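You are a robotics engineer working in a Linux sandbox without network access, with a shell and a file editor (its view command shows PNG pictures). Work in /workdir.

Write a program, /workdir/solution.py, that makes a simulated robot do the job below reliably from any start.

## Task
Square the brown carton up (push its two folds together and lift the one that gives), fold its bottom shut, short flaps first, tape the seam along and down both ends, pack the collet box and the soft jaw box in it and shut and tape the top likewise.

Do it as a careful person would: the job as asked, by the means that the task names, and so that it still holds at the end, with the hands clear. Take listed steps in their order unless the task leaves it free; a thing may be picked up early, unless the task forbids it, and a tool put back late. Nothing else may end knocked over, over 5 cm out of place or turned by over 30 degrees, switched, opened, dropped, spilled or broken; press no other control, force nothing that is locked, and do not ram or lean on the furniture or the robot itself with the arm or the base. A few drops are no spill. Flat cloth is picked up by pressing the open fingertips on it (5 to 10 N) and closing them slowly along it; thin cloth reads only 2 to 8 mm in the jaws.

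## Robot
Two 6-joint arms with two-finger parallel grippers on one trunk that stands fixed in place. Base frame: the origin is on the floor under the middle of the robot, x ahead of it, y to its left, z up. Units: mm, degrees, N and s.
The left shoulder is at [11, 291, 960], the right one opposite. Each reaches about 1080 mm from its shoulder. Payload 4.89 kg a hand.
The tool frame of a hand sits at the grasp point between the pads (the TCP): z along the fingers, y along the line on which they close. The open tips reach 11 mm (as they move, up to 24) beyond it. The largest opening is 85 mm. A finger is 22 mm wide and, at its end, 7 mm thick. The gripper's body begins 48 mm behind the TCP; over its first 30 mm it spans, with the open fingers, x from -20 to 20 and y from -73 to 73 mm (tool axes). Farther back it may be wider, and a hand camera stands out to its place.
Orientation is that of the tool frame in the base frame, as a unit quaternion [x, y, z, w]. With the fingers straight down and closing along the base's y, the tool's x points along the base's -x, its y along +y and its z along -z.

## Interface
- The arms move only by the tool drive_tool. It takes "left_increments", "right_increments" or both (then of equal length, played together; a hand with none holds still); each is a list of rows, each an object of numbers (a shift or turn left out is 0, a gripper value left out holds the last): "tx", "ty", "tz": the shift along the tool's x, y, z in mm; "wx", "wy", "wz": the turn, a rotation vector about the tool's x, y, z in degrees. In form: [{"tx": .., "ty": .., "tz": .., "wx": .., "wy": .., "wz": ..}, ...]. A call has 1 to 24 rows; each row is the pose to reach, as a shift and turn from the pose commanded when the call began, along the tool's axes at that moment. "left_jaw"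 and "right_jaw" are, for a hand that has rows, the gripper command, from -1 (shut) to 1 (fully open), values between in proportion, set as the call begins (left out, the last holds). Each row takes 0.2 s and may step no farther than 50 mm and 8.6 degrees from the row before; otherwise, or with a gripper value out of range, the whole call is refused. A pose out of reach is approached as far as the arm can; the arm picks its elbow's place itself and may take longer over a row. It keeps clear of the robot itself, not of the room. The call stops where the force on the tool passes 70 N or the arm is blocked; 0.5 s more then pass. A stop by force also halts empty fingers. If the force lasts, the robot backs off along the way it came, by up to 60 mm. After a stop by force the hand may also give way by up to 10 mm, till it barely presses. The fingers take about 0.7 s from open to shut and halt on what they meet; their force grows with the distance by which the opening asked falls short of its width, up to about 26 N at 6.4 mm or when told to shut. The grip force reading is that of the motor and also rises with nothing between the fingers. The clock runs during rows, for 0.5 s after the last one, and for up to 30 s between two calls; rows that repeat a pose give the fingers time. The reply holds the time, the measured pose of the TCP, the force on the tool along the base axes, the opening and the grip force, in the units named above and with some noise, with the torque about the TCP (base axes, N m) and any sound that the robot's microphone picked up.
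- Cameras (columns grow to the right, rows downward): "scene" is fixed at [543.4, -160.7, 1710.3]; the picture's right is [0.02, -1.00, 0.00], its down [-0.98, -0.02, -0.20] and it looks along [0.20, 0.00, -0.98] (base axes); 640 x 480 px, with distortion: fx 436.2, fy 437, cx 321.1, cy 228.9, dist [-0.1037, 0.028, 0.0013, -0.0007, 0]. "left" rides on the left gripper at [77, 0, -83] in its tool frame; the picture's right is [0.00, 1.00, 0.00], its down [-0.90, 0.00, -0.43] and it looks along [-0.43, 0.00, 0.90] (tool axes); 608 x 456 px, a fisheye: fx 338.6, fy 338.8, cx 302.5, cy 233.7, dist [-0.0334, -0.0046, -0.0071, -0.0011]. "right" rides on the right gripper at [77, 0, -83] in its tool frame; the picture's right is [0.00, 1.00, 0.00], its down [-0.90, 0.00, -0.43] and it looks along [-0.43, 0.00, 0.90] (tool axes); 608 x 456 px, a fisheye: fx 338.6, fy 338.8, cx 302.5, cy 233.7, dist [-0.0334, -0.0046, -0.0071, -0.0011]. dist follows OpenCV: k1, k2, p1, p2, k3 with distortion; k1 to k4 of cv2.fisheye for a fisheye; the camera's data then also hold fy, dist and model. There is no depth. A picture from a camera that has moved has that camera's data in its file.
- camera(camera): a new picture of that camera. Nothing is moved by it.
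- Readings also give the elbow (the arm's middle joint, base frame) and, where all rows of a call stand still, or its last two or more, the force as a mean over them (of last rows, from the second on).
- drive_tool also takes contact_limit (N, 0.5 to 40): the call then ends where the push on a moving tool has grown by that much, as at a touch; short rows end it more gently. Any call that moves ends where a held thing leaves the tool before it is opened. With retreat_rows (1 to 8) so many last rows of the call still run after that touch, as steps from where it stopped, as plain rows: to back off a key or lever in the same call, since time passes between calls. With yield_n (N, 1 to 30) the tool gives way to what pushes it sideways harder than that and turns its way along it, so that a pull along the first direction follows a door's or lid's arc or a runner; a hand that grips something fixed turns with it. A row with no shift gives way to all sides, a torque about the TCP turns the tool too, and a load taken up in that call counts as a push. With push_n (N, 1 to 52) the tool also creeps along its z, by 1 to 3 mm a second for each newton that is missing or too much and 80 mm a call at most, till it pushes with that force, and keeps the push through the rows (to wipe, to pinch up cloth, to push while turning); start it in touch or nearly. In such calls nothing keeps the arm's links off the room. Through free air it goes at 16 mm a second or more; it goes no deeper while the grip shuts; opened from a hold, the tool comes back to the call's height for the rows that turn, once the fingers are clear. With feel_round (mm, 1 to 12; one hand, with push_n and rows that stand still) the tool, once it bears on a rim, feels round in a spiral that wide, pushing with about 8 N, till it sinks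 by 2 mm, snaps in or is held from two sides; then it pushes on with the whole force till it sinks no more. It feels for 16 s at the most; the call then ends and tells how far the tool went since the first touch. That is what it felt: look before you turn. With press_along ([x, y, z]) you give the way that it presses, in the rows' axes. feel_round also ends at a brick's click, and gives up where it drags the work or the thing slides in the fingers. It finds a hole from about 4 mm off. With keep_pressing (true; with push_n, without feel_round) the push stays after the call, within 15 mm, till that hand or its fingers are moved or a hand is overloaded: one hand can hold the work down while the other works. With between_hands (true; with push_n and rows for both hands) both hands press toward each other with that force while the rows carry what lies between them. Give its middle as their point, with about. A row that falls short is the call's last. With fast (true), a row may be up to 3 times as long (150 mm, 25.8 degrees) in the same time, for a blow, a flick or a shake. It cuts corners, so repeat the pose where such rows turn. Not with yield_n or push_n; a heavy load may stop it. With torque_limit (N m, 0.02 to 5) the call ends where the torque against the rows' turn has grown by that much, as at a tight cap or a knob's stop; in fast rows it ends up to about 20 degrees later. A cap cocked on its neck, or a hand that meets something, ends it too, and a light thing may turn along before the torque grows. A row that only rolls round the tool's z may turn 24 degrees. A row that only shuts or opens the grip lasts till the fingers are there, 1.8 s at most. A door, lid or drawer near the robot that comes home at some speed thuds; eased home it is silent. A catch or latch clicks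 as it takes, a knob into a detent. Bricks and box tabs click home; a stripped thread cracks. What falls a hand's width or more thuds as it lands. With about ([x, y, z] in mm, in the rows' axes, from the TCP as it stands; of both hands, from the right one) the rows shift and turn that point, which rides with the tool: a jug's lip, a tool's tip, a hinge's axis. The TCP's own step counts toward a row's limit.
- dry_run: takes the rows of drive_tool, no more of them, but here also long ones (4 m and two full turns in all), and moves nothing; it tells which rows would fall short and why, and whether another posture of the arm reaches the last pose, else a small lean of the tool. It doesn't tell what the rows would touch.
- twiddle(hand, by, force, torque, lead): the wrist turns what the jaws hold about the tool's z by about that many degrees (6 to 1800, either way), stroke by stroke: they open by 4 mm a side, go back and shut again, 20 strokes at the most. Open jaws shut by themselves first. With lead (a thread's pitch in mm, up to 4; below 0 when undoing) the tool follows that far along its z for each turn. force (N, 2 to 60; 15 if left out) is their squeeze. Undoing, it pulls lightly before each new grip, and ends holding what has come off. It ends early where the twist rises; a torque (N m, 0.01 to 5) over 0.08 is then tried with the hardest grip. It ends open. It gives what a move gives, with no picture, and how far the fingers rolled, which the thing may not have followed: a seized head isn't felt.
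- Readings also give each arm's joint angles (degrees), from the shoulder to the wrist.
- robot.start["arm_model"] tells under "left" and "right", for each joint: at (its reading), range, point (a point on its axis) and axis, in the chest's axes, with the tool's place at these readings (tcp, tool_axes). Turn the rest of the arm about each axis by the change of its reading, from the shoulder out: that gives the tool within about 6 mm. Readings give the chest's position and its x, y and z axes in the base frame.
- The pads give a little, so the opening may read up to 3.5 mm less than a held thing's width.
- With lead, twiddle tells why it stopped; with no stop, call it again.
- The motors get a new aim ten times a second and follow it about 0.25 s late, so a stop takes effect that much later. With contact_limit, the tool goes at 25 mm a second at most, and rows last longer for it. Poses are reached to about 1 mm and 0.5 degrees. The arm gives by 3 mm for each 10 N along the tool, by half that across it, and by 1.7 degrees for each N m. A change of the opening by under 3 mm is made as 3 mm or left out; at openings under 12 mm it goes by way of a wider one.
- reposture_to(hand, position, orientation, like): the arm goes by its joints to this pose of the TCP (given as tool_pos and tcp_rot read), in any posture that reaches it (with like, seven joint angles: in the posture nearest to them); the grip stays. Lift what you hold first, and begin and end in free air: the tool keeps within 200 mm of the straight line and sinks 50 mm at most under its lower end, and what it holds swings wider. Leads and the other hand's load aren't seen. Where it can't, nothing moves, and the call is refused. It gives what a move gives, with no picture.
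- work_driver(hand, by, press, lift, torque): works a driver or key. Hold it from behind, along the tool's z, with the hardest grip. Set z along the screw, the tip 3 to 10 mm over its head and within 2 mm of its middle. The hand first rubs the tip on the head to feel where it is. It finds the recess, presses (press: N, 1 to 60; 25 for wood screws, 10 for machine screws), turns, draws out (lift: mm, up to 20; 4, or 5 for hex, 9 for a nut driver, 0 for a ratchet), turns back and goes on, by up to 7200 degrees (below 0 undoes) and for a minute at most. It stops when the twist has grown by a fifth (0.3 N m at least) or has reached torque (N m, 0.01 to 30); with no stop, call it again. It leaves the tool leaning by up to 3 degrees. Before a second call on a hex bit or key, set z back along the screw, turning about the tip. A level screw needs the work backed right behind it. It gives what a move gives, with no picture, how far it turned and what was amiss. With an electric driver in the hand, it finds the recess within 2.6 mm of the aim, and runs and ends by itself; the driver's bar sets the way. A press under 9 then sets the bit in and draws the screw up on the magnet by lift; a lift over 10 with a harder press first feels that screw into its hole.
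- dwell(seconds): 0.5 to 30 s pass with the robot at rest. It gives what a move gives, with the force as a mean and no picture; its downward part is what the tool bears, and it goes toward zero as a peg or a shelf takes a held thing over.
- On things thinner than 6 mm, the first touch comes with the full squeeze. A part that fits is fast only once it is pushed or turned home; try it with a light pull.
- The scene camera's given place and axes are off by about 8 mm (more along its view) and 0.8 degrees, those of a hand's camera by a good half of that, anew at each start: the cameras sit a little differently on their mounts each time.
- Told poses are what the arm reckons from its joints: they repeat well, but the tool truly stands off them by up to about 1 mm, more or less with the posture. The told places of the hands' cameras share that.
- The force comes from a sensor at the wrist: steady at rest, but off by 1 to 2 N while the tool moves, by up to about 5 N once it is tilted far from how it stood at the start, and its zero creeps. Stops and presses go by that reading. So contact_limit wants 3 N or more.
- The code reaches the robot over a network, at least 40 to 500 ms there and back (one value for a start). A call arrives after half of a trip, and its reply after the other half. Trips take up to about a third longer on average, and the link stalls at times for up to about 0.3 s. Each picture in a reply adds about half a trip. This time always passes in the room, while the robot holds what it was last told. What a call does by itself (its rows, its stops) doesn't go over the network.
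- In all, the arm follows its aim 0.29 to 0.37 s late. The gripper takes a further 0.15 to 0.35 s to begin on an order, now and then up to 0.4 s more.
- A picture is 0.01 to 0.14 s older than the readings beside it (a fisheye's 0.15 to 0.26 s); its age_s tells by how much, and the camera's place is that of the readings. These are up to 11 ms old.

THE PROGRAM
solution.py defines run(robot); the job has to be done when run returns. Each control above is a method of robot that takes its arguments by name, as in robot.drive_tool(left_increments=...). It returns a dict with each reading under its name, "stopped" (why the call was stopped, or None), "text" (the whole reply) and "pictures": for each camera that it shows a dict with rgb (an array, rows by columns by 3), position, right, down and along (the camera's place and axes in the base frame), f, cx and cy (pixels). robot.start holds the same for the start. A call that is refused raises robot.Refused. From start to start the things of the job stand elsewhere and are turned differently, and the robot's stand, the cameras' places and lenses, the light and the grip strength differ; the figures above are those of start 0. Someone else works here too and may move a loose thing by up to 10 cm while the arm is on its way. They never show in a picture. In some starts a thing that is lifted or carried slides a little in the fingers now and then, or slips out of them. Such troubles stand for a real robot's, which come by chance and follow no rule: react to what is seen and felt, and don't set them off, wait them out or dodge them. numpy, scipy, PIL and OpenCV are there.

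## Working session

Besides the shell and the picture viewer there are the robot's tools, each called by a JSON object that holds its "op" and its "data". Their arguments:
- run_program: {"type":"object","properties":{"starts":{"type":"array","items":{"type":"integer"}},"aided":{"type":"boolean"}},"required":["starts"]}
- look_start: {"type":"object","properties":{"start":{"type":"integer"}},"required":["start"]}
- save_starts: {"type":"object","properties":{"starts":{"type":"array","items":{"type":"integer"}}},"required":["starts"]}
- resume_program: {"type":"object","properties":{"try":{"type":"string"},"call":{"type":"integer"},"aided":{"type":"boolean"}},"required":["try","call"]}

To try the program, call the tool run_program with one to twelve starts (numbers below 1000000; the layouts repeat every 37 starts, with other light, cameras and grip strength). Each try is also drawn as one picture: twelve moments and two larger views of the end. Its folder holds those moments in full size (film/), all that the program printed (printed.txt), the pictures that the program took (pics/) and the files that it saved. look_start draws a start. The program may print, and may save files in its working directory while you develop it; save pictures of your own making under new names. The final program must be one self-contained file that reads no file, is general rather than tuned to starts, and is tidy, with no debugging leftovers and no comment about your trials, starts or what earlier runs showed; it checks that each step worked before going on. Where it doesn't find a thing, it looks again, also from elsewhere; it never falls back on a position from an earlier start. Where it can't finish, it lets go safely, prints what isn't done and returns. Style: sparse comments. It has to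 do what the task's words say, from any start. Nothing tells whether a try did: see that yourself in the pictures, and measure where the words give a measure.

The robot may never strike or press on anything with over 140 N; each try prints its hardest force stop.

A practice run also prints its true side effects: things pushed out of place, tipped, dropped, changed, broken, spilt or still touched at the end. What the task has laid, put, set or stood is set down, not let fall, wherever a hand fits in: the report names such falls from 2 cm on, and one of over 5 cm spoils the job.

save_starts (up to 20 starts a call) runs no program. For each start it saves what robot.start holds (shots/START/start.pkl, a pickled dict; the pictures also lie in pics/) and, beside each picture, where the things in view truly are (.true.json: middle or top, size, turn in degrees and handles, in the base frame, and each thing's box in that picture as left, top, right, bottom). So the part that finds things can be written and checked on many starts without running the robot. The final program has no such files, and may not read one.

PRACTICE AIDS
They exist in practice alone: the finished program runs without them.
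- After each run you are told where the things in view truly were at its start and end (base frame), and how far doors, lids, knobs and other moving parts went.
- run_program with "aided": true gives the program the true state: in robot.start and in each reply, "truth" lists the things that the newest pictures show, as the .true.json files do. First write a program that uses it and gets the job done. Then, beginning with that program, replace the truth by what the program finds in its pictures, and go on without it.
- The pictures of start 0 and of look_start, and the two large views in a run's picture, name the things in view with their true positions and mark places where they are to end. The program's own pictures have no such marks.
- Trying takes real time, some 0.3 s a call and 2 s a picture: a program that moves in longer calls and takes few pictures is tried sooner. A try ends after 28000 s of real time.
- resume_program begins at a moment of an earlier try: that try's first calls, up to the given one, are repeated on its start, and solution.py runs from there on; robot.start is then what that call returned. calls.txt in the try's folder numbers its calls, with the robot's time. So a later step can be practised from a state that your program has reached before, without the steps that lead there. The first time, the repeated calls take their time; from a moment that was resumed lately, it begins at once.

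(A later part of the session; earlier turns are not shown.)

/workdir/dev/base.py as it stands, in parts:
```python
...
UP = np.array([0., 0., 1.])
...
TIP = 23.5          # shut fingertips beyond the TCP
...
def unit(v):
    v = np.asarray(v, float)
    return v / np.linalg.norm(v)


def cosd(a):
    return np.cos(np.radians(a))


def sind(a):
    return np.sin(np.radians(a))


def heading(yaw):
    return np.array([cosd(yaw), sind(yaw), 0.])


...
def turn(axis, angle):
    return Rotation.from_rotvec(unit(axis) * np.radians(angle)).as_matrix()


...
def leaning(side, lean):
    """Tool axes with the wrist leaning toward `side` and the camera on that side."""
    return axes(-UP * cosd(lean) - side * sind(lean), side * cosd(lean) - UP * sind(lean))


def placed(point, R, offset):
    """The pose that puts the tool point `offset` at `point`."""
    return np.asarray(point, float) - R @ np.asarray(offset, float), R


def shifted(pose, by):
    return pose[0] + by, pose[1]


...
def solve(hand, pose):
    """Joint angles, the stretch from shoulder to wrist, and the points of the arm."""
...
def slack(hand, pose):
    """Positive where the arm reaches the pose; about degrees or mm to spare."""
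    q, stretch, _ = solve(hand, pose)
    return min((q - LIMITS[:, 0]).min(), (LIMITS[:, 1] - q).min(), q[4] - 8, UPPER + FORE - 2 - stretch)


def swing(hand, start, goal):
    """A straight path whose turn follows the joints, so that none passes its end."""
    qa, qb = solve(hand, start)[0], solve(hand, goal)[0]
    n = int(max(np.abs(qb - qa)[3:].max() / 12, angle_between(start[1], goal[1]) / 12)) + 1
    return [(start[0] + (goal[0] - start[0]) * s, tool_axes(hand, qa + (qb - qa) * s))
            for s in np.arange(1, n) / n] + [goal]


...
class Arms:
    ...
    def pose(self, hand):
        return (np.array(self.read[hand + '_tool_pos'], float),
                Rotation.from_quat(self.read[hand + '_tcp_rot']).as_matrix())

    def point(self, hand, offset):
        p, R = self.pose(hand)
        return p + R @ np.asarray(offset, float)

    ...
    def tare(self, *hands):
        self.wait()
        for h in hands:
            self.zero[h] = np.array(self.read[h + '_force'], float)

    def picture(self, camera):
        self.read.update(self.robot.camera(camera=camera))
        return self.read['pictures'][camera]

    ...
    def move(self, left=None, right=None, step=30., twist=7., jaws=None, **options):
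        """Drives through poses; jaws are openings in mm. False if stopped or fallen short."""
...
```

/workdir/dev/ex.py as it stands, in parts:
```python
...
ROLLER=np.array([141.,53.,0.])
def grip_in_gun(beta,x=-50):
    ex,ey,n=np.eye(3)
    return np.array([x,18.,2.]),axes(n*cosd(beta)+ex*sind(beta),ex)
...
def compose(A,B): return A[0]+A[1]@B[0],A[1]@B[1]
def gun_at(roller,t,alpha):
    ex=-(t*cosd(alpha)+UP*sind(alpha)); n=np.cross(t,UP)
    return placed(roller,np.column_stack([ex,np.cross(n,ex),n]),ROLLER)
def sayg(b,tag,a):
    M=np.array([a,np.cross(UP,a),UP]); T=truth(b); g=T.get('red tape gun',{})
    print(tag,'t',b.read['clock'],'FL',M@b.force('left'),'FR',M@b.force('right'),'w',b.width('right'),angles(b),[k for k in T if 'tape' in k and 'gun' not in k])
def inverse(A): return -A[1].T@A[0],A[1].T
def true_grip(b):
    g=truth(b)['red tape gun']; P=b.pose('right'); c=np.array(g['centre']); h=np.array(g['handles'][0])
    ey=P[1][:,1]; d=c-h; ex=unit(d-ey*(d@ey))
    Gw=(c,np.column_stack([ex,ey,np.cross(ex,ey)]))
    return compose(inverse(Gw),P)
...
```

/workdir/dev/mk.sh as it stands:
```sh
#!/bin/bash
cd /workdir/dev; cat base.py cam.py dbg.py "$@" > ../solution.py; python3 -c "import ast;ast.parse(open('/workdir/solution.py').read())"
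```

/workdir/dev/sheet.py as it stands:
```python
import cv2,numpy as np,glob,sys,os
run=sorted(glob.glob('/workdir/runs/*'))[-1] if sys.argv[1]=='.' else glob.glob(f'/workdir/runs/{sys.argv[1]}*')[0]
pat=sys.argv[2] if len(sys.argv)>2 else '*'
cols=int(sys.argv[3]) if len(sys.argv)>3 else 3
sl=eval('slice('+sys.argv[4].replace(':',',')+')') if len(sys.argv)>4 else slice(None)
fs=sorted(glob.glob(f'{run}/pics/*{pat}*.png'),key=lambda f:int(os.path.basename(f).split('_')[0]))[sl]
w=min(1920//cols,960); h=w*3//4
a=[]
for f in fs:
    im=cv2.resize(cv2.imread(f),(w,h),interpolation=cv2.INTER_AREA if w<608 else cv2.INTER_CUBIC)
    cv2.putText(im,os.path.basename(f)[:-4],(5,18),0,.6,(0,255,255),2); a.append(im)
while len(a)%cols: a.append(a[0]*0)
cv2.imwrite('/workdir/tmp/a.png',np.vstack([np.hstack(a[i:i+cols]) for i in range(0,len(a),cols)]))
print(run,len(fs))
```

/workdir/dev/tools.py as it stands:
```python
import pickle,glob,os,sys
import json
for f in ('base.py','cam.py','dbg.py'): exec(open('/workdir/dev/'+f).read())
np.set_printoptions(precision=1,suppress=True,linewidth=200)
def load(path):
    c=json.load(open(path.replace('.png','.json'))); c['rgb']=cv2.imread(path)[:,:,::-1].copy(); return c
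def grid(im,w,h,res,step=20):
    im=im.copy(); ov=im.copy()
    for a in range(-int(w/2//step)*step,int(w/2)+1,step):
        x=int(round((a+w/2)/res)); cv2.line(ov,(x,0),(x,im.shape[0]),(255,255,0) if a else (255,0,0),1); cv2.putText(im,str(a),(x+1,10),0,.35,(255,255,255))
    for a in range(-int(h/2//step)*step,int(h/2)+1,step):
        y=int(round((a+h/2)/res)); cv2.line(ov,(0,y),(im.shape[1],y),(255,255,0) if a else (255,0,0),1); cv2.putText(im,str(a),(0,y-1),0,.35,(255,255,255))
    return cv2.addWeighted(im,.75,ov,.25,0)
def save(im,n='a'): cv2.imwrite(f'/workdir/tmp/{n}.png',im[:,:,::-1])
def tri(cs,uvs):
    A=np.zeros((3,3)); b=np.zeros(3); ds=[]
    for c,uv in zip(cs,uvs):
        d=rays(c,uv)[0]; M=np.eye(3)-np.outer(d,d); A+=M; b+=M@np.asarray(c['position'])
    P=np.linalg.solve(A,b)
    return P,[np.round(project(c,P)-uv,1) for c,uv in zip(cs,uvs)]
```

{"op": "resume_program", "data": {"try": "020_start17", "call": 111, "aided": true}}

```text
start 17: the program ran to its end; ended at 224 s after 25 calls; force stops 0; side effects: spares carton back bottom is still touched; carton gun is still touched; picture: runs/021_start17/film.png
truly, at the start (base frame, mm): brown carton middle [718.0, 11.0, 742.0], turned -45.0 degrees; collet box middle [460.0, 163.0, 758.0], turned 17.0 degrees; brown carton inside top [686.0, -21.0, 813.0], turned -45.0 degrees; soft jaw box middle [651.0, 279.0, 760.0], turned 53.0 degrees; brown carton back bottom flap middle [756.0, -149.0, 751.0], turned to 0.0 degrees (shut 90.0, open 0.0); brown carton front bottom flap middle [657.0, -50.0, 742.0], turned to 0.0 degrees (shut 90.0, open 0.0); brown carton left bottom flap middle [638.0, -26.0, 748.0], turned to 0.0 degrees (shut 90.0, open 0.0); brown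 carton back wall middle [817.0, -88.0, 751.0], turned to 178.0 degrees (shut 90.0, open 0.0); brown carton left wall middle [696.0, 32.0, 748.0], turned to 2.0 degrees (shut 90.0, open 0.0); brown carton back top flap middle [878.0, -27.0, 751.0], turned to 0.0 degrees (shut 90.0, open 0.0); brown carton left top flap middle [755.0, 90.0, 748.0], turned to 0.0 degrees (shut 90.0, open 0.0); brown carton front top flap middle [779.0, 72.0, 742.0], turned to 0.0 degrees (shut 90.0, open 0.0)
truly, at the end (base frame, mm): brown carton middle [600.0, -3.0, 861.0], turned -76.0 degrees; collet box middle [460.0, 163.0, 758.0], turned 17.0 degrees; brown carton inside top [670.0, 15.0, 906.0], turned -76.0 degrees; soft jaw box middle [651.0, 279.0, 760.0], turned 53.0 degrees; brown carton back bottom flap middle [705.0, 24.0, 912.0], turned to 90.3 degrees (shut 90.0, open 0.0); brown carton left bottom flap middle [654.0, 79.0, 908.0], turned to 89.9 degrees (shut 90.0, open 0.0); red tape gun middle [654.0, 78.0, 1075.0], turned -75.0 degrees; brown carton back wall middle [739.0, 32.0, 861.0], turned to 90.0 degrees (shut 90.0, open 0.0); brown carton front bottom flap middle [635.0, 6.0, 912.0], turned to 90.3 degrees (shut 90.0, open 0.0); brown carton left wall middle [645.0, 114.0, 861.0], turned to 90.0 degrees (shut 90.0, open 0.0); brown carton right bottom flap middle [686.0, -49.0, 908.0], turned to 89.9 degrees (shut 90.0, open 0.0); brown carton back top flap middle [739.0, 32.0, 775.0], turned to 1.3 degrees (shut 90.0, open 0.0); brown carton left top flap middle [645.0, 114.0, 779.0], turned to -0.0 degrees (shut 90.0, open 0.0); brown carton right wall middle [695.0, -84.0, 861.0], turned to 90.0 degrees (shut 90.0, open 0.0); brown carton front top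 flap middle [600.0, -2.0, 775.0], turned to 0.1 degrees (shut 90.0, open 0.0); leaflet middle [1003.0, 197.0, 873.0], turned -45.0 degrees
truly, parts that move: brown carton back bottom flap turns from 90 (shut) to 0 (open) degrees: 0 at the start, 0 to 90.3 on the way, 90.3 at the end; brown carton front bottom flap turns from 90 (shut) to 0 (open) degrees: 0 at the start, 0 to 90.3 on the way, 90.3 at the end; brown carton left bottom flap turns from 90 (shut) to 0 (open) degrees: 0 at the start, 0 to 90 on the way, 89.9 at the end; brown carton back wall turns from 90 (shut) to 0 (open) degrees: 178 at the start, 90 to 178 on the way, 90 at the end; brown carton left wall turns from 90 (shut) to 0 (open) degrees: 2 at the start, 2 to 90 on the way, 90 at the end; brown carton back top flap turns from 90 (shut) to 0 (open) degrees: 0 at the start, 0 to 1.3 on the way, 1.3 at the end; brown carton left top flap turns from 90 (shut) to 0 (open) degrees: 0 at the start, 0 to 0 on the way, -0 at the end; brown carton front top flap turns from 90 (shut) to 0 (open) degrees: 0 at the start, -0.7 to 0.2 on the way, 0.1 at the end
] FR [1.7 1.3 3.6] w 22.0 bbf=90 fbf=90 lbf=90 lw=90 rbf=90 c=[600, -3, 861] y=-76 t=90 []
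    [-53.3   1.6  12.7]
  MSG t 217.0 right hand out of reach, approached as far as the arm can row 1 (row 1: the arm would meet the other arm; short by 4.0 mm and 0.0 degrees)
top t 217.0 FL [-0.3 -0.2  1.7] FR [2.5 1.2 2.1] w 22.0 bbf=90 fbf=90 lbf=90 lw=90 rbf=90 c=[600, -3, 861] y=-76 t=90 []
    [-55.2   1.6  12.5]
  MSG t 218.1 right hand out of reach, approached as far as the arm can row 1 (row 1: the arm would meet the other arm; short by 8.0 mm and 1.0 degrees)
corner t 218.1 FL [-0.3 -0.4  1.5] FR [2.7 1.3 1.6] w 22.0 bbf=90 fbf=90 lbf=90 lw=90 rbf=90 c=[600, -3, 861] y=-76 t=90 []
    [-55.5   2.   12.5]
  MSG t 219.0 right hand out of reach, approached as far as the arm can row 1 (row 1: the arm would meet the other arm; short by 8.0 mm and 2.0 degrees)
down t 219.0 FL [-0.3 -0.7  1.7] FR [2.5 1.1 1.8] w 22.0 bbf=90 fbf=90 lbf=90 lw=90 rbf=90 c=[600, -3, 861] y=-76 t=90 []
    [-55.5   2.   12.5]
  MSG t 220.1 right hand out of reach, approached as far as the arm can row 1 (row 1: the arm would meet the other arm; short by 8.0 mm and 1.0 degrees)
35 t 220.1 FL [-0.3 -0.3  1.7] FR [2.6 1.7 1.5] w 22.0 bbf=90 fbf=90 lbf=90 lw=90 rbf=90 c=[600, -3, 861] y=-76 t=90 []
    [-55.5   2.   12.5]
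  MSG t 221.1 right hand out of reach, approached as far as the arm can row 1 (row 1: the arm would meet the other arm; short by 8.0 mm and 1.0 degrees)
45 t 221.1 FL [-0.3 -0.5  1.8] FR [2.7 1.6 1.7] w 22.0 bbf=90 fbf=90 lbf=90 lw=90 rbf=90 c=[600, -3, 861] y=-76 t=90 []
    [-55.5   2.   12.5]
  MSG t 222.0 right hand out of reach, approached as far as the arm can row 1 (row 1: the arm would meet the other arm; short by 8.0 mm and 1.0 degrees)
55 t 222.0 FL [-0.3 -0.1  1.8] FR [2.8 1.6 1.5] w 22.0 bbf=90 fbf=90 lbf=90 lw=90 rbf=90 c=[600, -3, 861] y=-76 t=90 []
    [-55.5   2.   12.5]
  MSG t 223.0 right hand out of reach, approached as far as the arm can row 1 (row 1: the arm would meet the other arm; short by 8.0 mm and 0.0 degrees)
65 t 223.0 FL [-0.4 -0.4  1.6] FR [2.7 1.3 1.7] w 22.0 bbf=90 fbf=90 lbf=90 lw=90 rbf=90 c=[600, -3, 861] y=-76 t=90 []
    [-55.5   2.   12.5]
  MSG t 223.9 right hand out of reach, approached as far as the arm can row 1 (row 1: the arm would meet the other arm; short by 8.0 mm and 0.0 degrees)
away t 223.9 FL [-0.2 -0.4  1.7] FR [2.6 1.3 1.5] w 22.0 bbf=90 fbf=90 lbf=90 lw=90 rbf=90 c=[600, -3, 861] y=-76 t=90 []
    [-55.5   2.   12.5]
```

```bash
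cd /workdir/dev; python3 sheet.py . _ 3 2:; cat ../runs/021*/printed.txt | head -12
```

```text
/workdir/runs/021_start17 2
[-45.3  17.6   1.6] 24.527765623397297
wall t 192.5 FL [-2.4 -0.3  8.6] FR [ 3.4 -0.2 -1.2] w 22.0 bbf=90 fbf=90 lbf=90 lw=89 rbf=90 c=[601, -3, 861] y=-76 t=90 []
    [113.8   0.9  -6.5]
  MSG t 196.9 heard rip
corner t 196.9 FL [-1.9 -0.6  8.6] FR [5.5 1.9 0.3] w 22.0 bbf=90 fbf=90 lbf=90 lw=89 rbf=90 c=[601, -3, 861] y=-76 t=90 []
    [105.1   0.1   7.1]
  MSG t 200.8 heard rip
top t 200.8 FL [-2.  -0.6  7.5] FR [3.  1.8 8.4] w 22.0 bbf=90 fbf=90 lbf=90 lw=90 rbf=90 c=[600, -3, 861] y=-76 t=90 []
    [38.2  1.8 11.3]
off t 203.2 FL [-0.4  0.1 -0.1] FR [3.1 1.7 8.9] w 22.0 bbf=90 fbf=90 lbf=90 lw=90 rbf=90 c=[600, -3, 861] y=-76 t=90 []
23.331461414847638
  MSG t 211.3 stopped in row 10 (left hand) the force on the tool changed by as much as was asked; the commanded pose now lies on the row's line, as far along as the tool got
```

View /workdir/tmp/a.png

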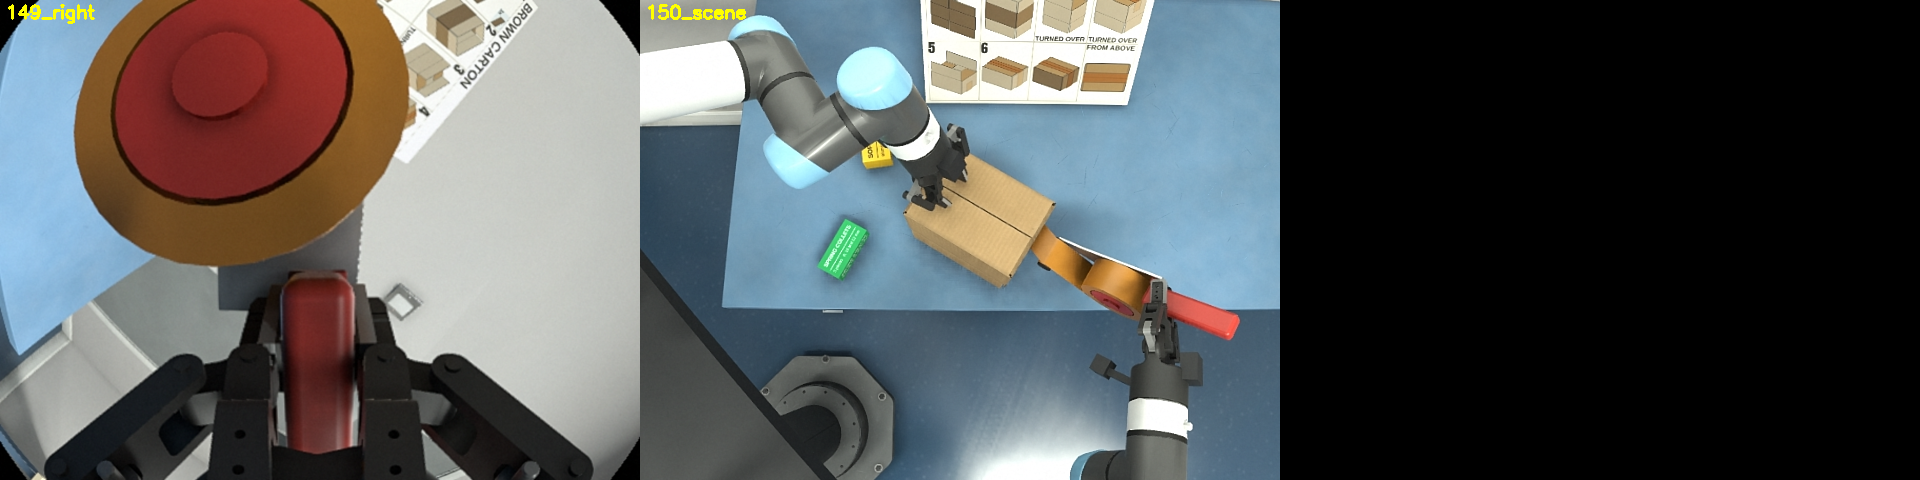

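```bash
cd /workdir/dev; sed -i "s/sl=eval.*/sl=eval('np.s_['+sys.argv[4]+']') if len(sys.argv)>4 else slice(None)/" sheet.py; python3 sheet.py . _ 2 2:6; sed -n 12,20p ../runs/021*/printed.txt; sed -n 111,124p ../runs/021*/calls.txt | tr '\n' ';'
```

```text
/workdir/runs/021_start17 4
  MSG t 211.3 stopped in row 10 (left hand) the force on the tool changed by as much as was asked; the commanded pose now lies on the row's line, as far along as the tool got
far t 211.3 FL [ 0.2 -0.1  1.7] FR [1.8 1.5 2.4] w 22.0 bbf=90 fbf=90 lbf=90 lw=90 rbf=90 c=[601, -2, 861] y=-76 t=90 []
[708.5  74.6 913.9]
  MSG t 216.0 heard rip, rip
top t 216.0 FL [-0.8 -0.2  2.1] FR [1.7 1.3 3.6] w 22.0 bbf=90 fbf=90 lbf=90 lw=90 rbf=90 c=[600, -3, 861] y=-76 t=90 []
    [-53.3   1.6  12.7]
  MSG t 217.0 right hand out of reach, approached as far as the arm can row 1 (row 1: the arm would meet the other arm; short by 4.0 mm and 0.0 degrees)
top t 217.0 FL [-0.3 -0.2  1.7] FR [2.5 1.2 2.1] w 22.0 bbf=90 fbf=90 lbf=90 lw=90 rbf=90 c=[600, -3, 861] y=-76 t=90 []
    [-55.2   1.6  12.5]
111 187.9 s camera;112 188.1 s camera;113 189.1 s drive_tool;114 190.1 s dwell;115 192.5 s drive_tool;116 196.9 s drive_tool;117 200.8 s drive_tool;118 200.9 s camera;119 203.2 s drive_tool;120 207.2 s drive_tool;121 208.2 s dwell;122 211.3 s drive_tool;123 211.4 s camera;124 216.0 s drive_tool;
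```

View /workdir/tmp/a.png

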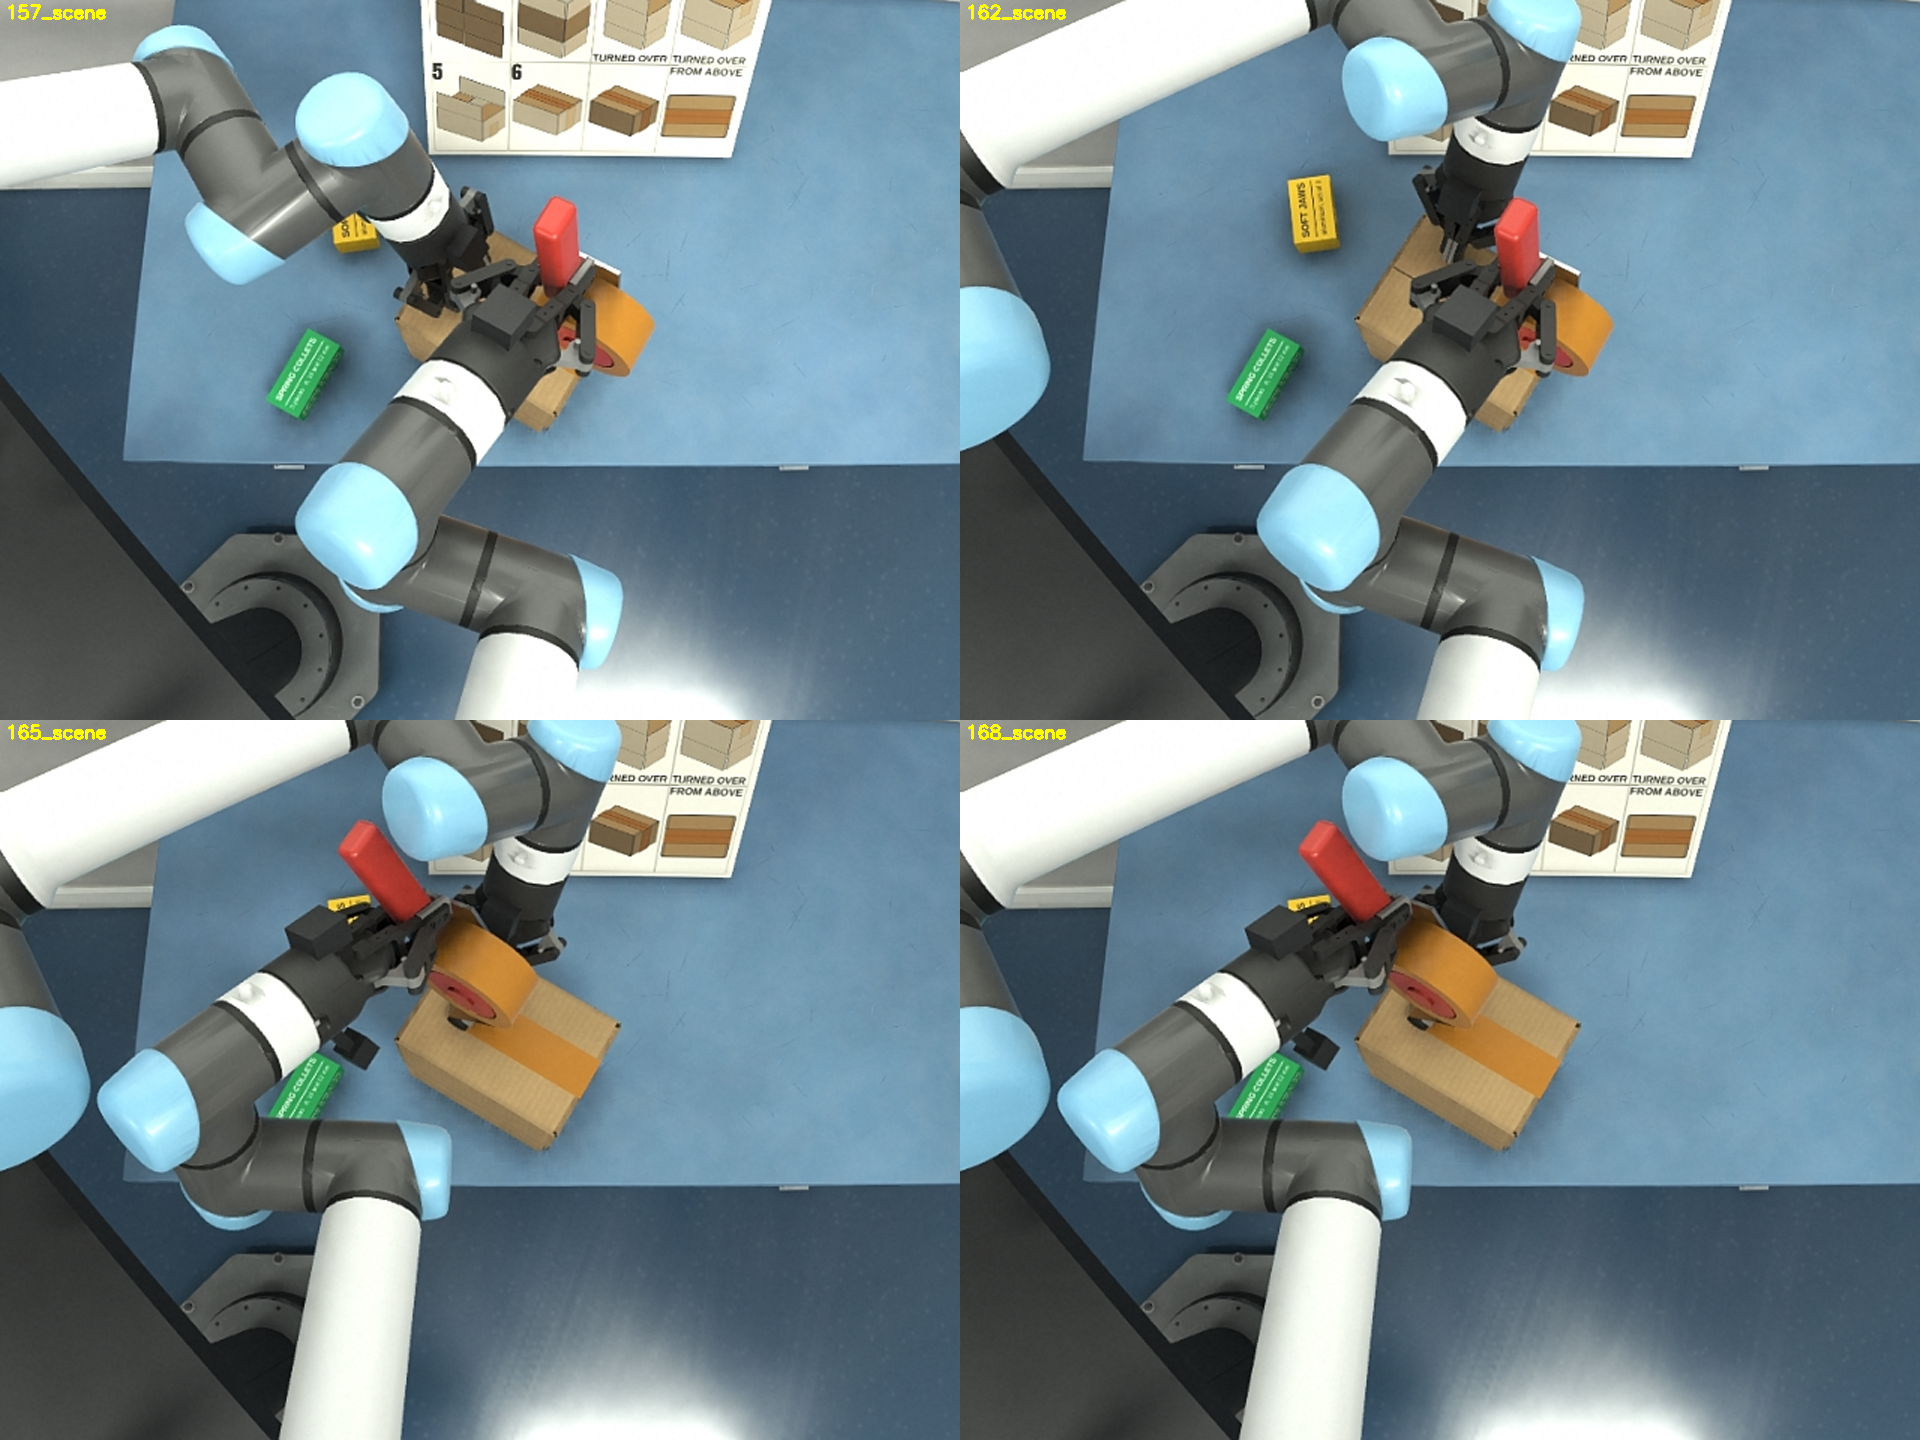

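```bash
cd /workdir/dev
cat > body.py <<'E'
def balls(hand, pose):
    """Spheres (x, y, z, radius) that cover the arm from the elbow on."""
    P = solve(hand, pose)[2]
    p, R = pose
    ahead = lambda a, b, by: b + unit(b - a) * by
    links = [(P[2], P[3], 45, 8), (ahead(P[4], P[3], 20), P[3], 45, 2), (P[3], P[4], 42, 3),
             (ahead(P[5], P[4], 20), P[5], 45, 4), (ahead(P[6], P[5], 20), p - R[:, 2] * 115, 45, 5)]
    out = [np.column_stack([np.linspace(a, b, n), np.full(n, r)]) for a, b, r, n in links]
    hand_balls = np.array([[77, 0, -88, 22], [-50, 0, -100, 25], [0, 40, -55, 24], [0, -40, -55, 24], [0, 0, -20, 22]])
    return np.vstack(out + [np.column_stack([p + hand_balls[:, :3] @ R.T, hand_balls[:, 3]])])
def gap(A, B):
    D = np.linalg.norm(A[:, None, :3] - B[None, :, :3], axis=2) - A[:, None, 3] - B[None, :, 3]
    return D.min(), np.unravel_index(D.argmin(), D.shape)
GUN_BALLS = np.array([[-140, 18, 0, 20], [-110, 18, 0, 20], [-80, 18, 0, 20], [-45, 18, 0, 20]] + [[35 + 30 * cosd(k), -10 + 30 * sind(k), 0, 36] for k in range(0, 360, 60)] + [[100, 30, 0, 32]], float)
def gun_balls(Gw): return np.column_stack([Gw[0] + GUN_BALLS[:, :3] @ Gw[1].T, GUN_BALLS[:, 3]])
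E
cat > t.py <<'E'
exec(open('tools.py').read()); exec(open('ex.py').read()); exec(open('body.py').read())
C=np.array([670.5,14,914.]); a=heading(-76); v=np.cross(UP,a); G=grip_in_gun(25,-45)
L=placed(C+v*52-a*50,leaning(v,25),[11,0,TIP])
Gw=gun_at(C-a*55.5+UP*12.5,-a,64); R=compose(Gw,G)
print(gap(balls('left',L),balls('right',R)),gap(balls('left',L),gun_balls(Gw)))
print(balls('left',L)); print(balls('right',R)[-8:])
E
python3 t.py
```

```text
(np.float64(47.41046462364359), (np.int64(13), np.int64(26))) (np.float64(-5.948338281084354), (np.int64(23), np.int64(6)))
[[ 369.6  337.4 1239.2   45. ]
 [ 423.7  324.2 1233.3   45. ]
 [ 477.8  311.  1227.3   45. ]
 [ 531.9  297.8 1221.3   45. ]
 [ 586.   284.6 1215.4   45. ]
 [ 640.1  271.5 1209.4   45. ]
 [ 694.2  258.3 1203.4   45. ]
 [ 748.3  245.1 1197.4   45. ]
 [ 753.1  264.5 1197.4   45. ]
 [ 748.3  245.1 1197.4   45. ]
 [ 748.3  245.1 1197.4   42. ]
 [ 733.3  183.4 1197.4   42. ]
 [ 718.3  121.7 1197.4   42. ]
 [ 700.3  126.1 1205.1   45. ]
 [ 736.2  117.3 1189.8   45. ]
 [ 772.1  108.6 1174.5   45. ]
 [ 808.1   99.8 1159.3   45. ]
 [ 816.3  101.9 1177.4   45. ]
 [ 801.2   98.1 1144.1   45. ]
 [ 786.1   94.4 1110.8   45. ]
 [ 771.    90.6 1077.5   45. ]
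 [ 756.    86.8 1044.2   45. ]
 [ 812.6  101.   987.2   22. ]
 [ 705.9   74.3 1051.7   25. ]
 [ 741.1   41.9  989.8   24. ]
 [ 721.7  119.5  989.8   24. ]
 [ 717.    77.1  958.1   22. ]]
[[ 472.7  109.5 1180.6   45. ]
 [ 506.7  110.9 1166.7   45. ]
 [ 540.6  112.4 1152.7   45. ]
 [ 541.4   75.9 1079.7   22. ]
 [ 570.2  137.4 1187.7   25. ]
 [ 587.4  149.6 1112.4   24. ]
 [ 604.8   79.9 1147.4   24. ]
 [ 628.4  116.1 1116.6   22. ]]
```

```bash
cd /workdir/dev; cat > t.py <<'E'
exec(open('tools.py').read()); exec(open('ex.py').read()); exec(open('body.py').read())
import itertools
for C0,yaw in (((660,10),-30),((660,10),-45),((660,10),-60),((660,10),-76),((660,10),-90),((720,-60),-60),((720,-60),-76)):
  for beta in (25,):
    C=np.array([*C0,914.]); a=heading(yaw); v=np.cross(UP,a); G=grip_in_gun(beta,-45)
    path=[(40,11,75),(0,11,65),(-50,11,55),(-100,11,45),(-114,0,35),(-114,-55,25),(-114,-55,45),(-125,-55,60)]
    Gs=[gun_at(C+a*s+UP*h,-a,al) for s,h,al in path]
    RB=np.vstack([balls('right',compose(g,G)) for g in Gs]); GB=np.vstack([gun_balls(g) for g in Gs])
    sl=min(slack('right',compose(g,G)) for g in Gs)
    sl2=min(slack('right',compose(gun_at(C+a*s+UP*h,-a,al),G)) for s,h,al in ((130,-55,135),(114,0,120),(100,11,90)))
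    res=[]
    for uh,lean,dr,roll in itertools.product((-70,0,70),(20,30,40),(-60,-30,0,30,60),(0,90,-90,180)):
        side=turn(UP,dr)@v; R=leaning(side,lean)@turn(UP,roll)
        L=placed(C+a*uh+v*58,R,[0,0,TIP+4]); s=slack('left',L)
        if s<8: continue
        B=balls('left',L); res.append((min(gap(B,RB)[0],gap(B[:22],GB)[0],gap(B[22:26],GB)[0]+50),gap(B,RB)[0],gap(B[:22],GB)[0],gap(B[22:26],GB)[0],uh,lean,dr,roll,s))
    res.sort(reverse=True)
    print(C0,yaw,beta,'right slack',round(sl),round(sl2))
    for r in res[:3]: print('    ',np.array(r))
    for r in [r for r in res if r[5]==30][:1]: print('  30',np.array(r))
E
python3 t.py
```

```text
(660, 10) -30 25 right slack 35 11
     [ 69.3 114.1  69.3  22.   70.   40.    0.   90.   22.8]
     [ 69.3 114.1  69.3  22.   70.   40.    0.  -90.   45.4]
     [ 69.3 101.8  69.3  44.1  70.   40.    0.    0.   45.4]
  30 [ 50.3 103.1  50.3   6.2  70.   30.    0.  -90.   52.4]
(660, 10) -45 25 right slack 46 17
     [ 68.7 109.   68.7  23.    0.   40.    0.  -90.   51. ]
     [ 68.7 109.   68.7  23.    0.   40.    0.   90.   39.2]
     [68.7 96.2 68.7 42.4  0.  40.   0.   0.  40.8]
  30 [50.3 97.2 50.3  6.2 70.  30.   0.  90.  30.5]
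(660, 10) -60 25 right slack 30 26
     [ 58.4  97.9  58.4  22.4 -70.   40.    0.   90.   48.9]
     [ 58.4  97.9  58.4  22.4 -70.   40.    0.  -90.   48.9]
     [ 58.4  92.5  58.4  42.4 -70.   40.    0.    0.   25.3]
  30 [ 49.3  87.5  49.3   6.4 -70.   30.    0.  -90.   57.6]
(660, 10) -76 25 right slack 15 40
     [ 38.4  64.1  38.4  25.9 -70.   40.   30.    0.   36.9]
     [ 38.4  64.1  38.4  20.  -70.   40.   30.   90.   43.1]
     [ 38.4  64.1  38.4  20.  -70.   40.   30.  -90.   52.8]
  30 [  5.9  53.4   5.9  14.4 -70.   30.   30.    0.   42.6]
(660, 10) -90 25 right slack 6 32
     [ -8.5  -7.3  -8.5  14.4 -70.   30.   30.    0.   31. ]
     [ -8.5  -7.3  -8.5   5.6 -70.   30.   30.   90.   43.3]
     [ -8.5  -7.3  -8.5   5.6 -70.   30.   30.  -90.   43.3]
  30 [ -8.5  -7.3  -8.5  14.4 -70.   30.   30.    0.   31. ]
(720, -60) -60 25 right slack 38 22
     [ 56.5  84.4  56.5  25.9 -70.   40.   30.    0.   45.5]
     [ 56.5  83.2  56.5  20.  -70.   40.   30.   90.   23. ]
     [ 56.5  67.7  56.5  14.4 -70.   40.   30.  180.   45.5]
  30 [ 44.9  81.5  44.9   6.4 -70.   30.    0.   90.   29.2]
(720, -60) -76 25 right slack 22 34
     [ 15.8  38.3  15.8  25.9 -70.   40.   30.    0.   18.7]
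     [ 15.8  38.3  15.8  20.  -70.   40.   30.  -90.   18.7]
     [ 15.8  38.3  15.8  20.  -70.   40.   30.   90.   18.7]
  30 [  7.7  44.3   7.7  14.4 -70.   30.   30.    0.   33.6]
```

```bash
cd /workdir/dev; cat > e17.py <<'E'
def run(robot):
    b=Arms(robot)
    C=np.array([670.5,14,914.]); a=heading(-76); v=np.cross(UP,a)
    b.picture('scene'); G=true_grip(b); print(G[0],np.degrees(np.arcsin(G[1][0,2])))
    def gun(s,h,al): return compose(gun_at(C+a*s+UP*h,-a,al),G)
    def rol(): 
        p=compose(b.pose('right'),inverse(G)); q=p[0]+p[1]@ROLLER-C; return np.array([q@a,q@v,q[2]])
    def go(L,tag,**k):
        if not b.move(right=[gun(*p) for p in L],step=8,twist=5,**k): raise Trouble
        sayg(b,tag,a); print('   ',rol())
    far=lambda h: placed(C+v*60-a*70+UP*h,leaning(turn(UP,30)@v,42),[11,0,TIP])
    b.move(left=shifted(b.aim['left'],UP*60),step=15); sayg(b,'off',a)
    b.move(left=swing('left',b.aim['left'],far(40)),jaws={'left':0}); b.tare('left')
    b.move(left=far(-10),step=6,contact_limit=4); b.move(left=shifted(b.aim['left'],-UP*4),step=6); sayg(b,'far',a); print(b.point('left',[11,0,TIP]))
    try:
        go([(0,6,60),(-50,6,45)],'top')
        go([(-100,6,35)],'top')
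        go([(-101+9*cosd(k),-1+9*sind(k),35-(k-90)*.15) for k in (120,150,180)],'corner')
        go([(-110,-30,20),(-110,-55,20)],'down')
        b.picture('scene')
        for al in (30,38,46,54):
            go([(-110,-55,al)],al)
        go([(-116,-55,62)],62)
        go([(-150,-55,50)],'away')
    except Trouble: pass
    b.picture('scene'); b.picture('left')
E
./mk.sh ex.py e17.py; sed -i "s/'FR',M@b.force('right'),'w',b.width('right'),angles(b),/'FR',M@b.force('right'),'w',b.width('right'),angles(b)[-60:],/" ex.py
```

```text
(no output)
```

{"op": "resume_program", "data": {"try": "021_start17", "call": 118, "aided": true}}

```text
start 17: the program ran to its end; ended at 216 s after 9 calls; force stops 0; side effects: spares carton back bottom is still touched; carton gun is still touched; picture: runs/022_start17/film.png
truly, at the start (base frame, mm): brown carton middle [718.0, 11.0, 742.0], turned -45.0 degrees; collet box middle [460.0, 163.0, 758.0], turned 17.0 degrees; brown carton inside top [686.0, -21.0, 813.0], turned -45.0 degrees; soft jaw box middle [651.0, 279.0, 760.0], turned 53.0 degrees; brown carton back bottom flap middle [756.0, -149.0, 751.0], turned to 0.0 degrees (shut 90.0, open 0.0); brown carton front bottom flap middle [657.0, -50.0, 742.0], turned to 0.0 degrees (shut 90.0, open 0.0); brown carton left bottom flap middle [638.0, -26.0, 748.0], turned to 0.0 degrees (shut 90.0, open 0.0); brown carton back wall middle [817.0, -88.0, 751.0], turned to 178.0 degrees (shut 90.0, open 0.0); brown carton left wall middle [696.0, 32.0, 748.0], turned to 2.0 degrees (shut 90.0, open 0.0); brown carton back top flap middle [878.0, -27.0, 751.0], turned to 0.0 degrees (shut 90.0, open 0.0); brown carton left top flap middle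 [755.0, 90.0, 748.0], turned to 0.0 degrees (shut 90.0, open 0.0); brown carton front top flap middle [779.0, 72.0, 742.0], turned to 0.0 degrees (shut 90.0, open 0.0)
truly, at the end (base frame, mm): brown carton middle [601.0, -2.0, 861.0], turned -76.0 degrees; collet box middle [460.0, 163.0, 758.0], turned 17.0 degrees; brown carton inside top [671.0, 15.0, 906.0], turned -76.0 degrees; soft jaw box middle [651.0, 279.0, 760.0], turned 53.0 degrees; red tape gun middle [653.0, 79.0, 1068.0], turned -77.0 degrees; brown carton left bottom flap middle [655.0, 79.0, 908.0], turned to 90.0 degrees (shut 90.0, open 0.0); brown carton back bottom flap middle [706.0, 24.0, 912.0], turned to 90.3 degrees (shut 90.0, open 0.0); brown carton left wall middle [646.0, 114.0, 861.0], turned to 90.0 degrees (shut 90.0, open 0.0); brown carton back wall middle [740.0, 32.0, 861.0], turned to 90.0 degrees (shut 90.0, open 0.0); brown carton front bottom flap middle [636.0, 6.0, 912.0], turned to 90.3 degrees (shut 90.0, open 0.0); brown carton right bottom flap middle [687.0, -49.0, 908.0], turned to 90.0 degrees (shut 90.0, open 0.0); brown carton left top flap middle [646.0, 114.0, 779.0], turned to -0.0 degrees (shut 90.0, open 0.0); brown carton back top flap middle [739.0, 32.0, 775.0], turned to 2.2 degrees (shut 90.0, open 0.0); brown carton right wall middle [695.0, -84.0, 861.0], turned to 90.0 degrees (shut 90.0, open 0.0); brown carton front top flap middle [601.0, -2.0, 775.0], turned to -0.4 degrees (shut 90.0, open 0.0); leaflet middle [1003.0, 197.0, 873.0], turned -45.0 degrees
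truly, parts that move: brown carton back bottom flap turns from 90 (shut) to 0 (open) degrees: 0 at the start, 0 to 90.3 on the way, 90.3 at the end; brown carton front bottom flap turns from 90 (shut) to 0 (open) degrees: 0 at the start, 0 to 90.3 on the way, 90.3 at the end; brown carton left bottom flap turns from 90 (shut) to 0 (open) degrees: 0 at the start, 0 to 90 on the way, 90 at the end; brown carton back wall turns from 90 (shut) to 0 (open) degrees: 178 at the start, 90 to 178 on the way, 90 at the end; brown carton left wall turns from 90 (shut) to 0 (open) degrees: 2 at the start, 2 to 90 on the way, 90 at the end; brown carton back top flap turns from 90 (shut) to 0 (open) degrees: 0 at the start, 0 to 2.2 on the way, 2.2 at the end; brown carton left top flap turns from 90 (shut) to 0 (open) degrees: 0 at the start, 0 to 0 on the way, -0 at the end; brown carton front top flap turns from 90 (shut) to 0 (open) degrees: 0 at the start, -0.6 to 0 on the way, -0.4 at the end
[-45.5  17.8   1. ] 24.025929751680902
off t 202.7 FL [-0.2  0.9 -0.7] FR [-0.   1.   8.1] w 22.0 bbf=90 fbf=90 lbf=90 lw=90 rbf=90 c=[600, -3, 861] y=-76 t=90 []
  MSG t 209.9 stopped in row 9 (left hand) the force on the tool changed by as much as was asked; the commanded pose now lies on the row's line, as far along as the tool got
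far t 210.9 FL [-2.5 -1.5  9.6] FR [-1.5  1.3  1.2] w 22.0 bbf=90 fbf=90 lbf=90 lw=90 rbf=90 c=[601, -2, 861] y=-76 t=90 []
[712.2  96.3 913.2]
  MSG t 215.9 right hand out of reach, approached as far as the arm can row 21 (row 21: the arm would meet the other arm; short by 6.0 mm and 1.0 degrees)
  MSG t 215.9 heard rip, rip, rip, rip
```

```bash
cd /workdir/dev; python3 sheet.py . _ 2 -4:; cat ../runs/022*/printed.txt | head -8
```

```text
/workdir/runs/022_start17 4
[-45.5  17.8   1. ] 24.025929751680902
off t 202.7 FL [-0.2  0.9 -0.7] FR [-0.   1.   8.1] w 22.0 bbf=90 fbf=90 lbf=90 lw=90 rbf=90 c=[600, -3, 861] y=-76 t=90 []
  MSG t 209.9 stopped in row 9 (left hand) the force on the tool changed by as much as was asked; the commanded pose now lies on the row's line, as far along as the tool got
far t 210.9 FL [-2.5 -1.5  9.6] FR [-1.5  1.3  1.2] w 22.0 bbf=90 fbf=90 lbf=90 lw=90 rbf=90 c=[601, -2, 861] y=-76 t=90 []
[712.2  96.3 913.2]
  MSG t 215.9 right hand out of reach, approached as far as the arm can row 21 (row 21: the arm would meet the other arm; short by 6.0 mm and 1.0 degrees)
  MSG t 215.9 heard rip, rip, rip, rip
```

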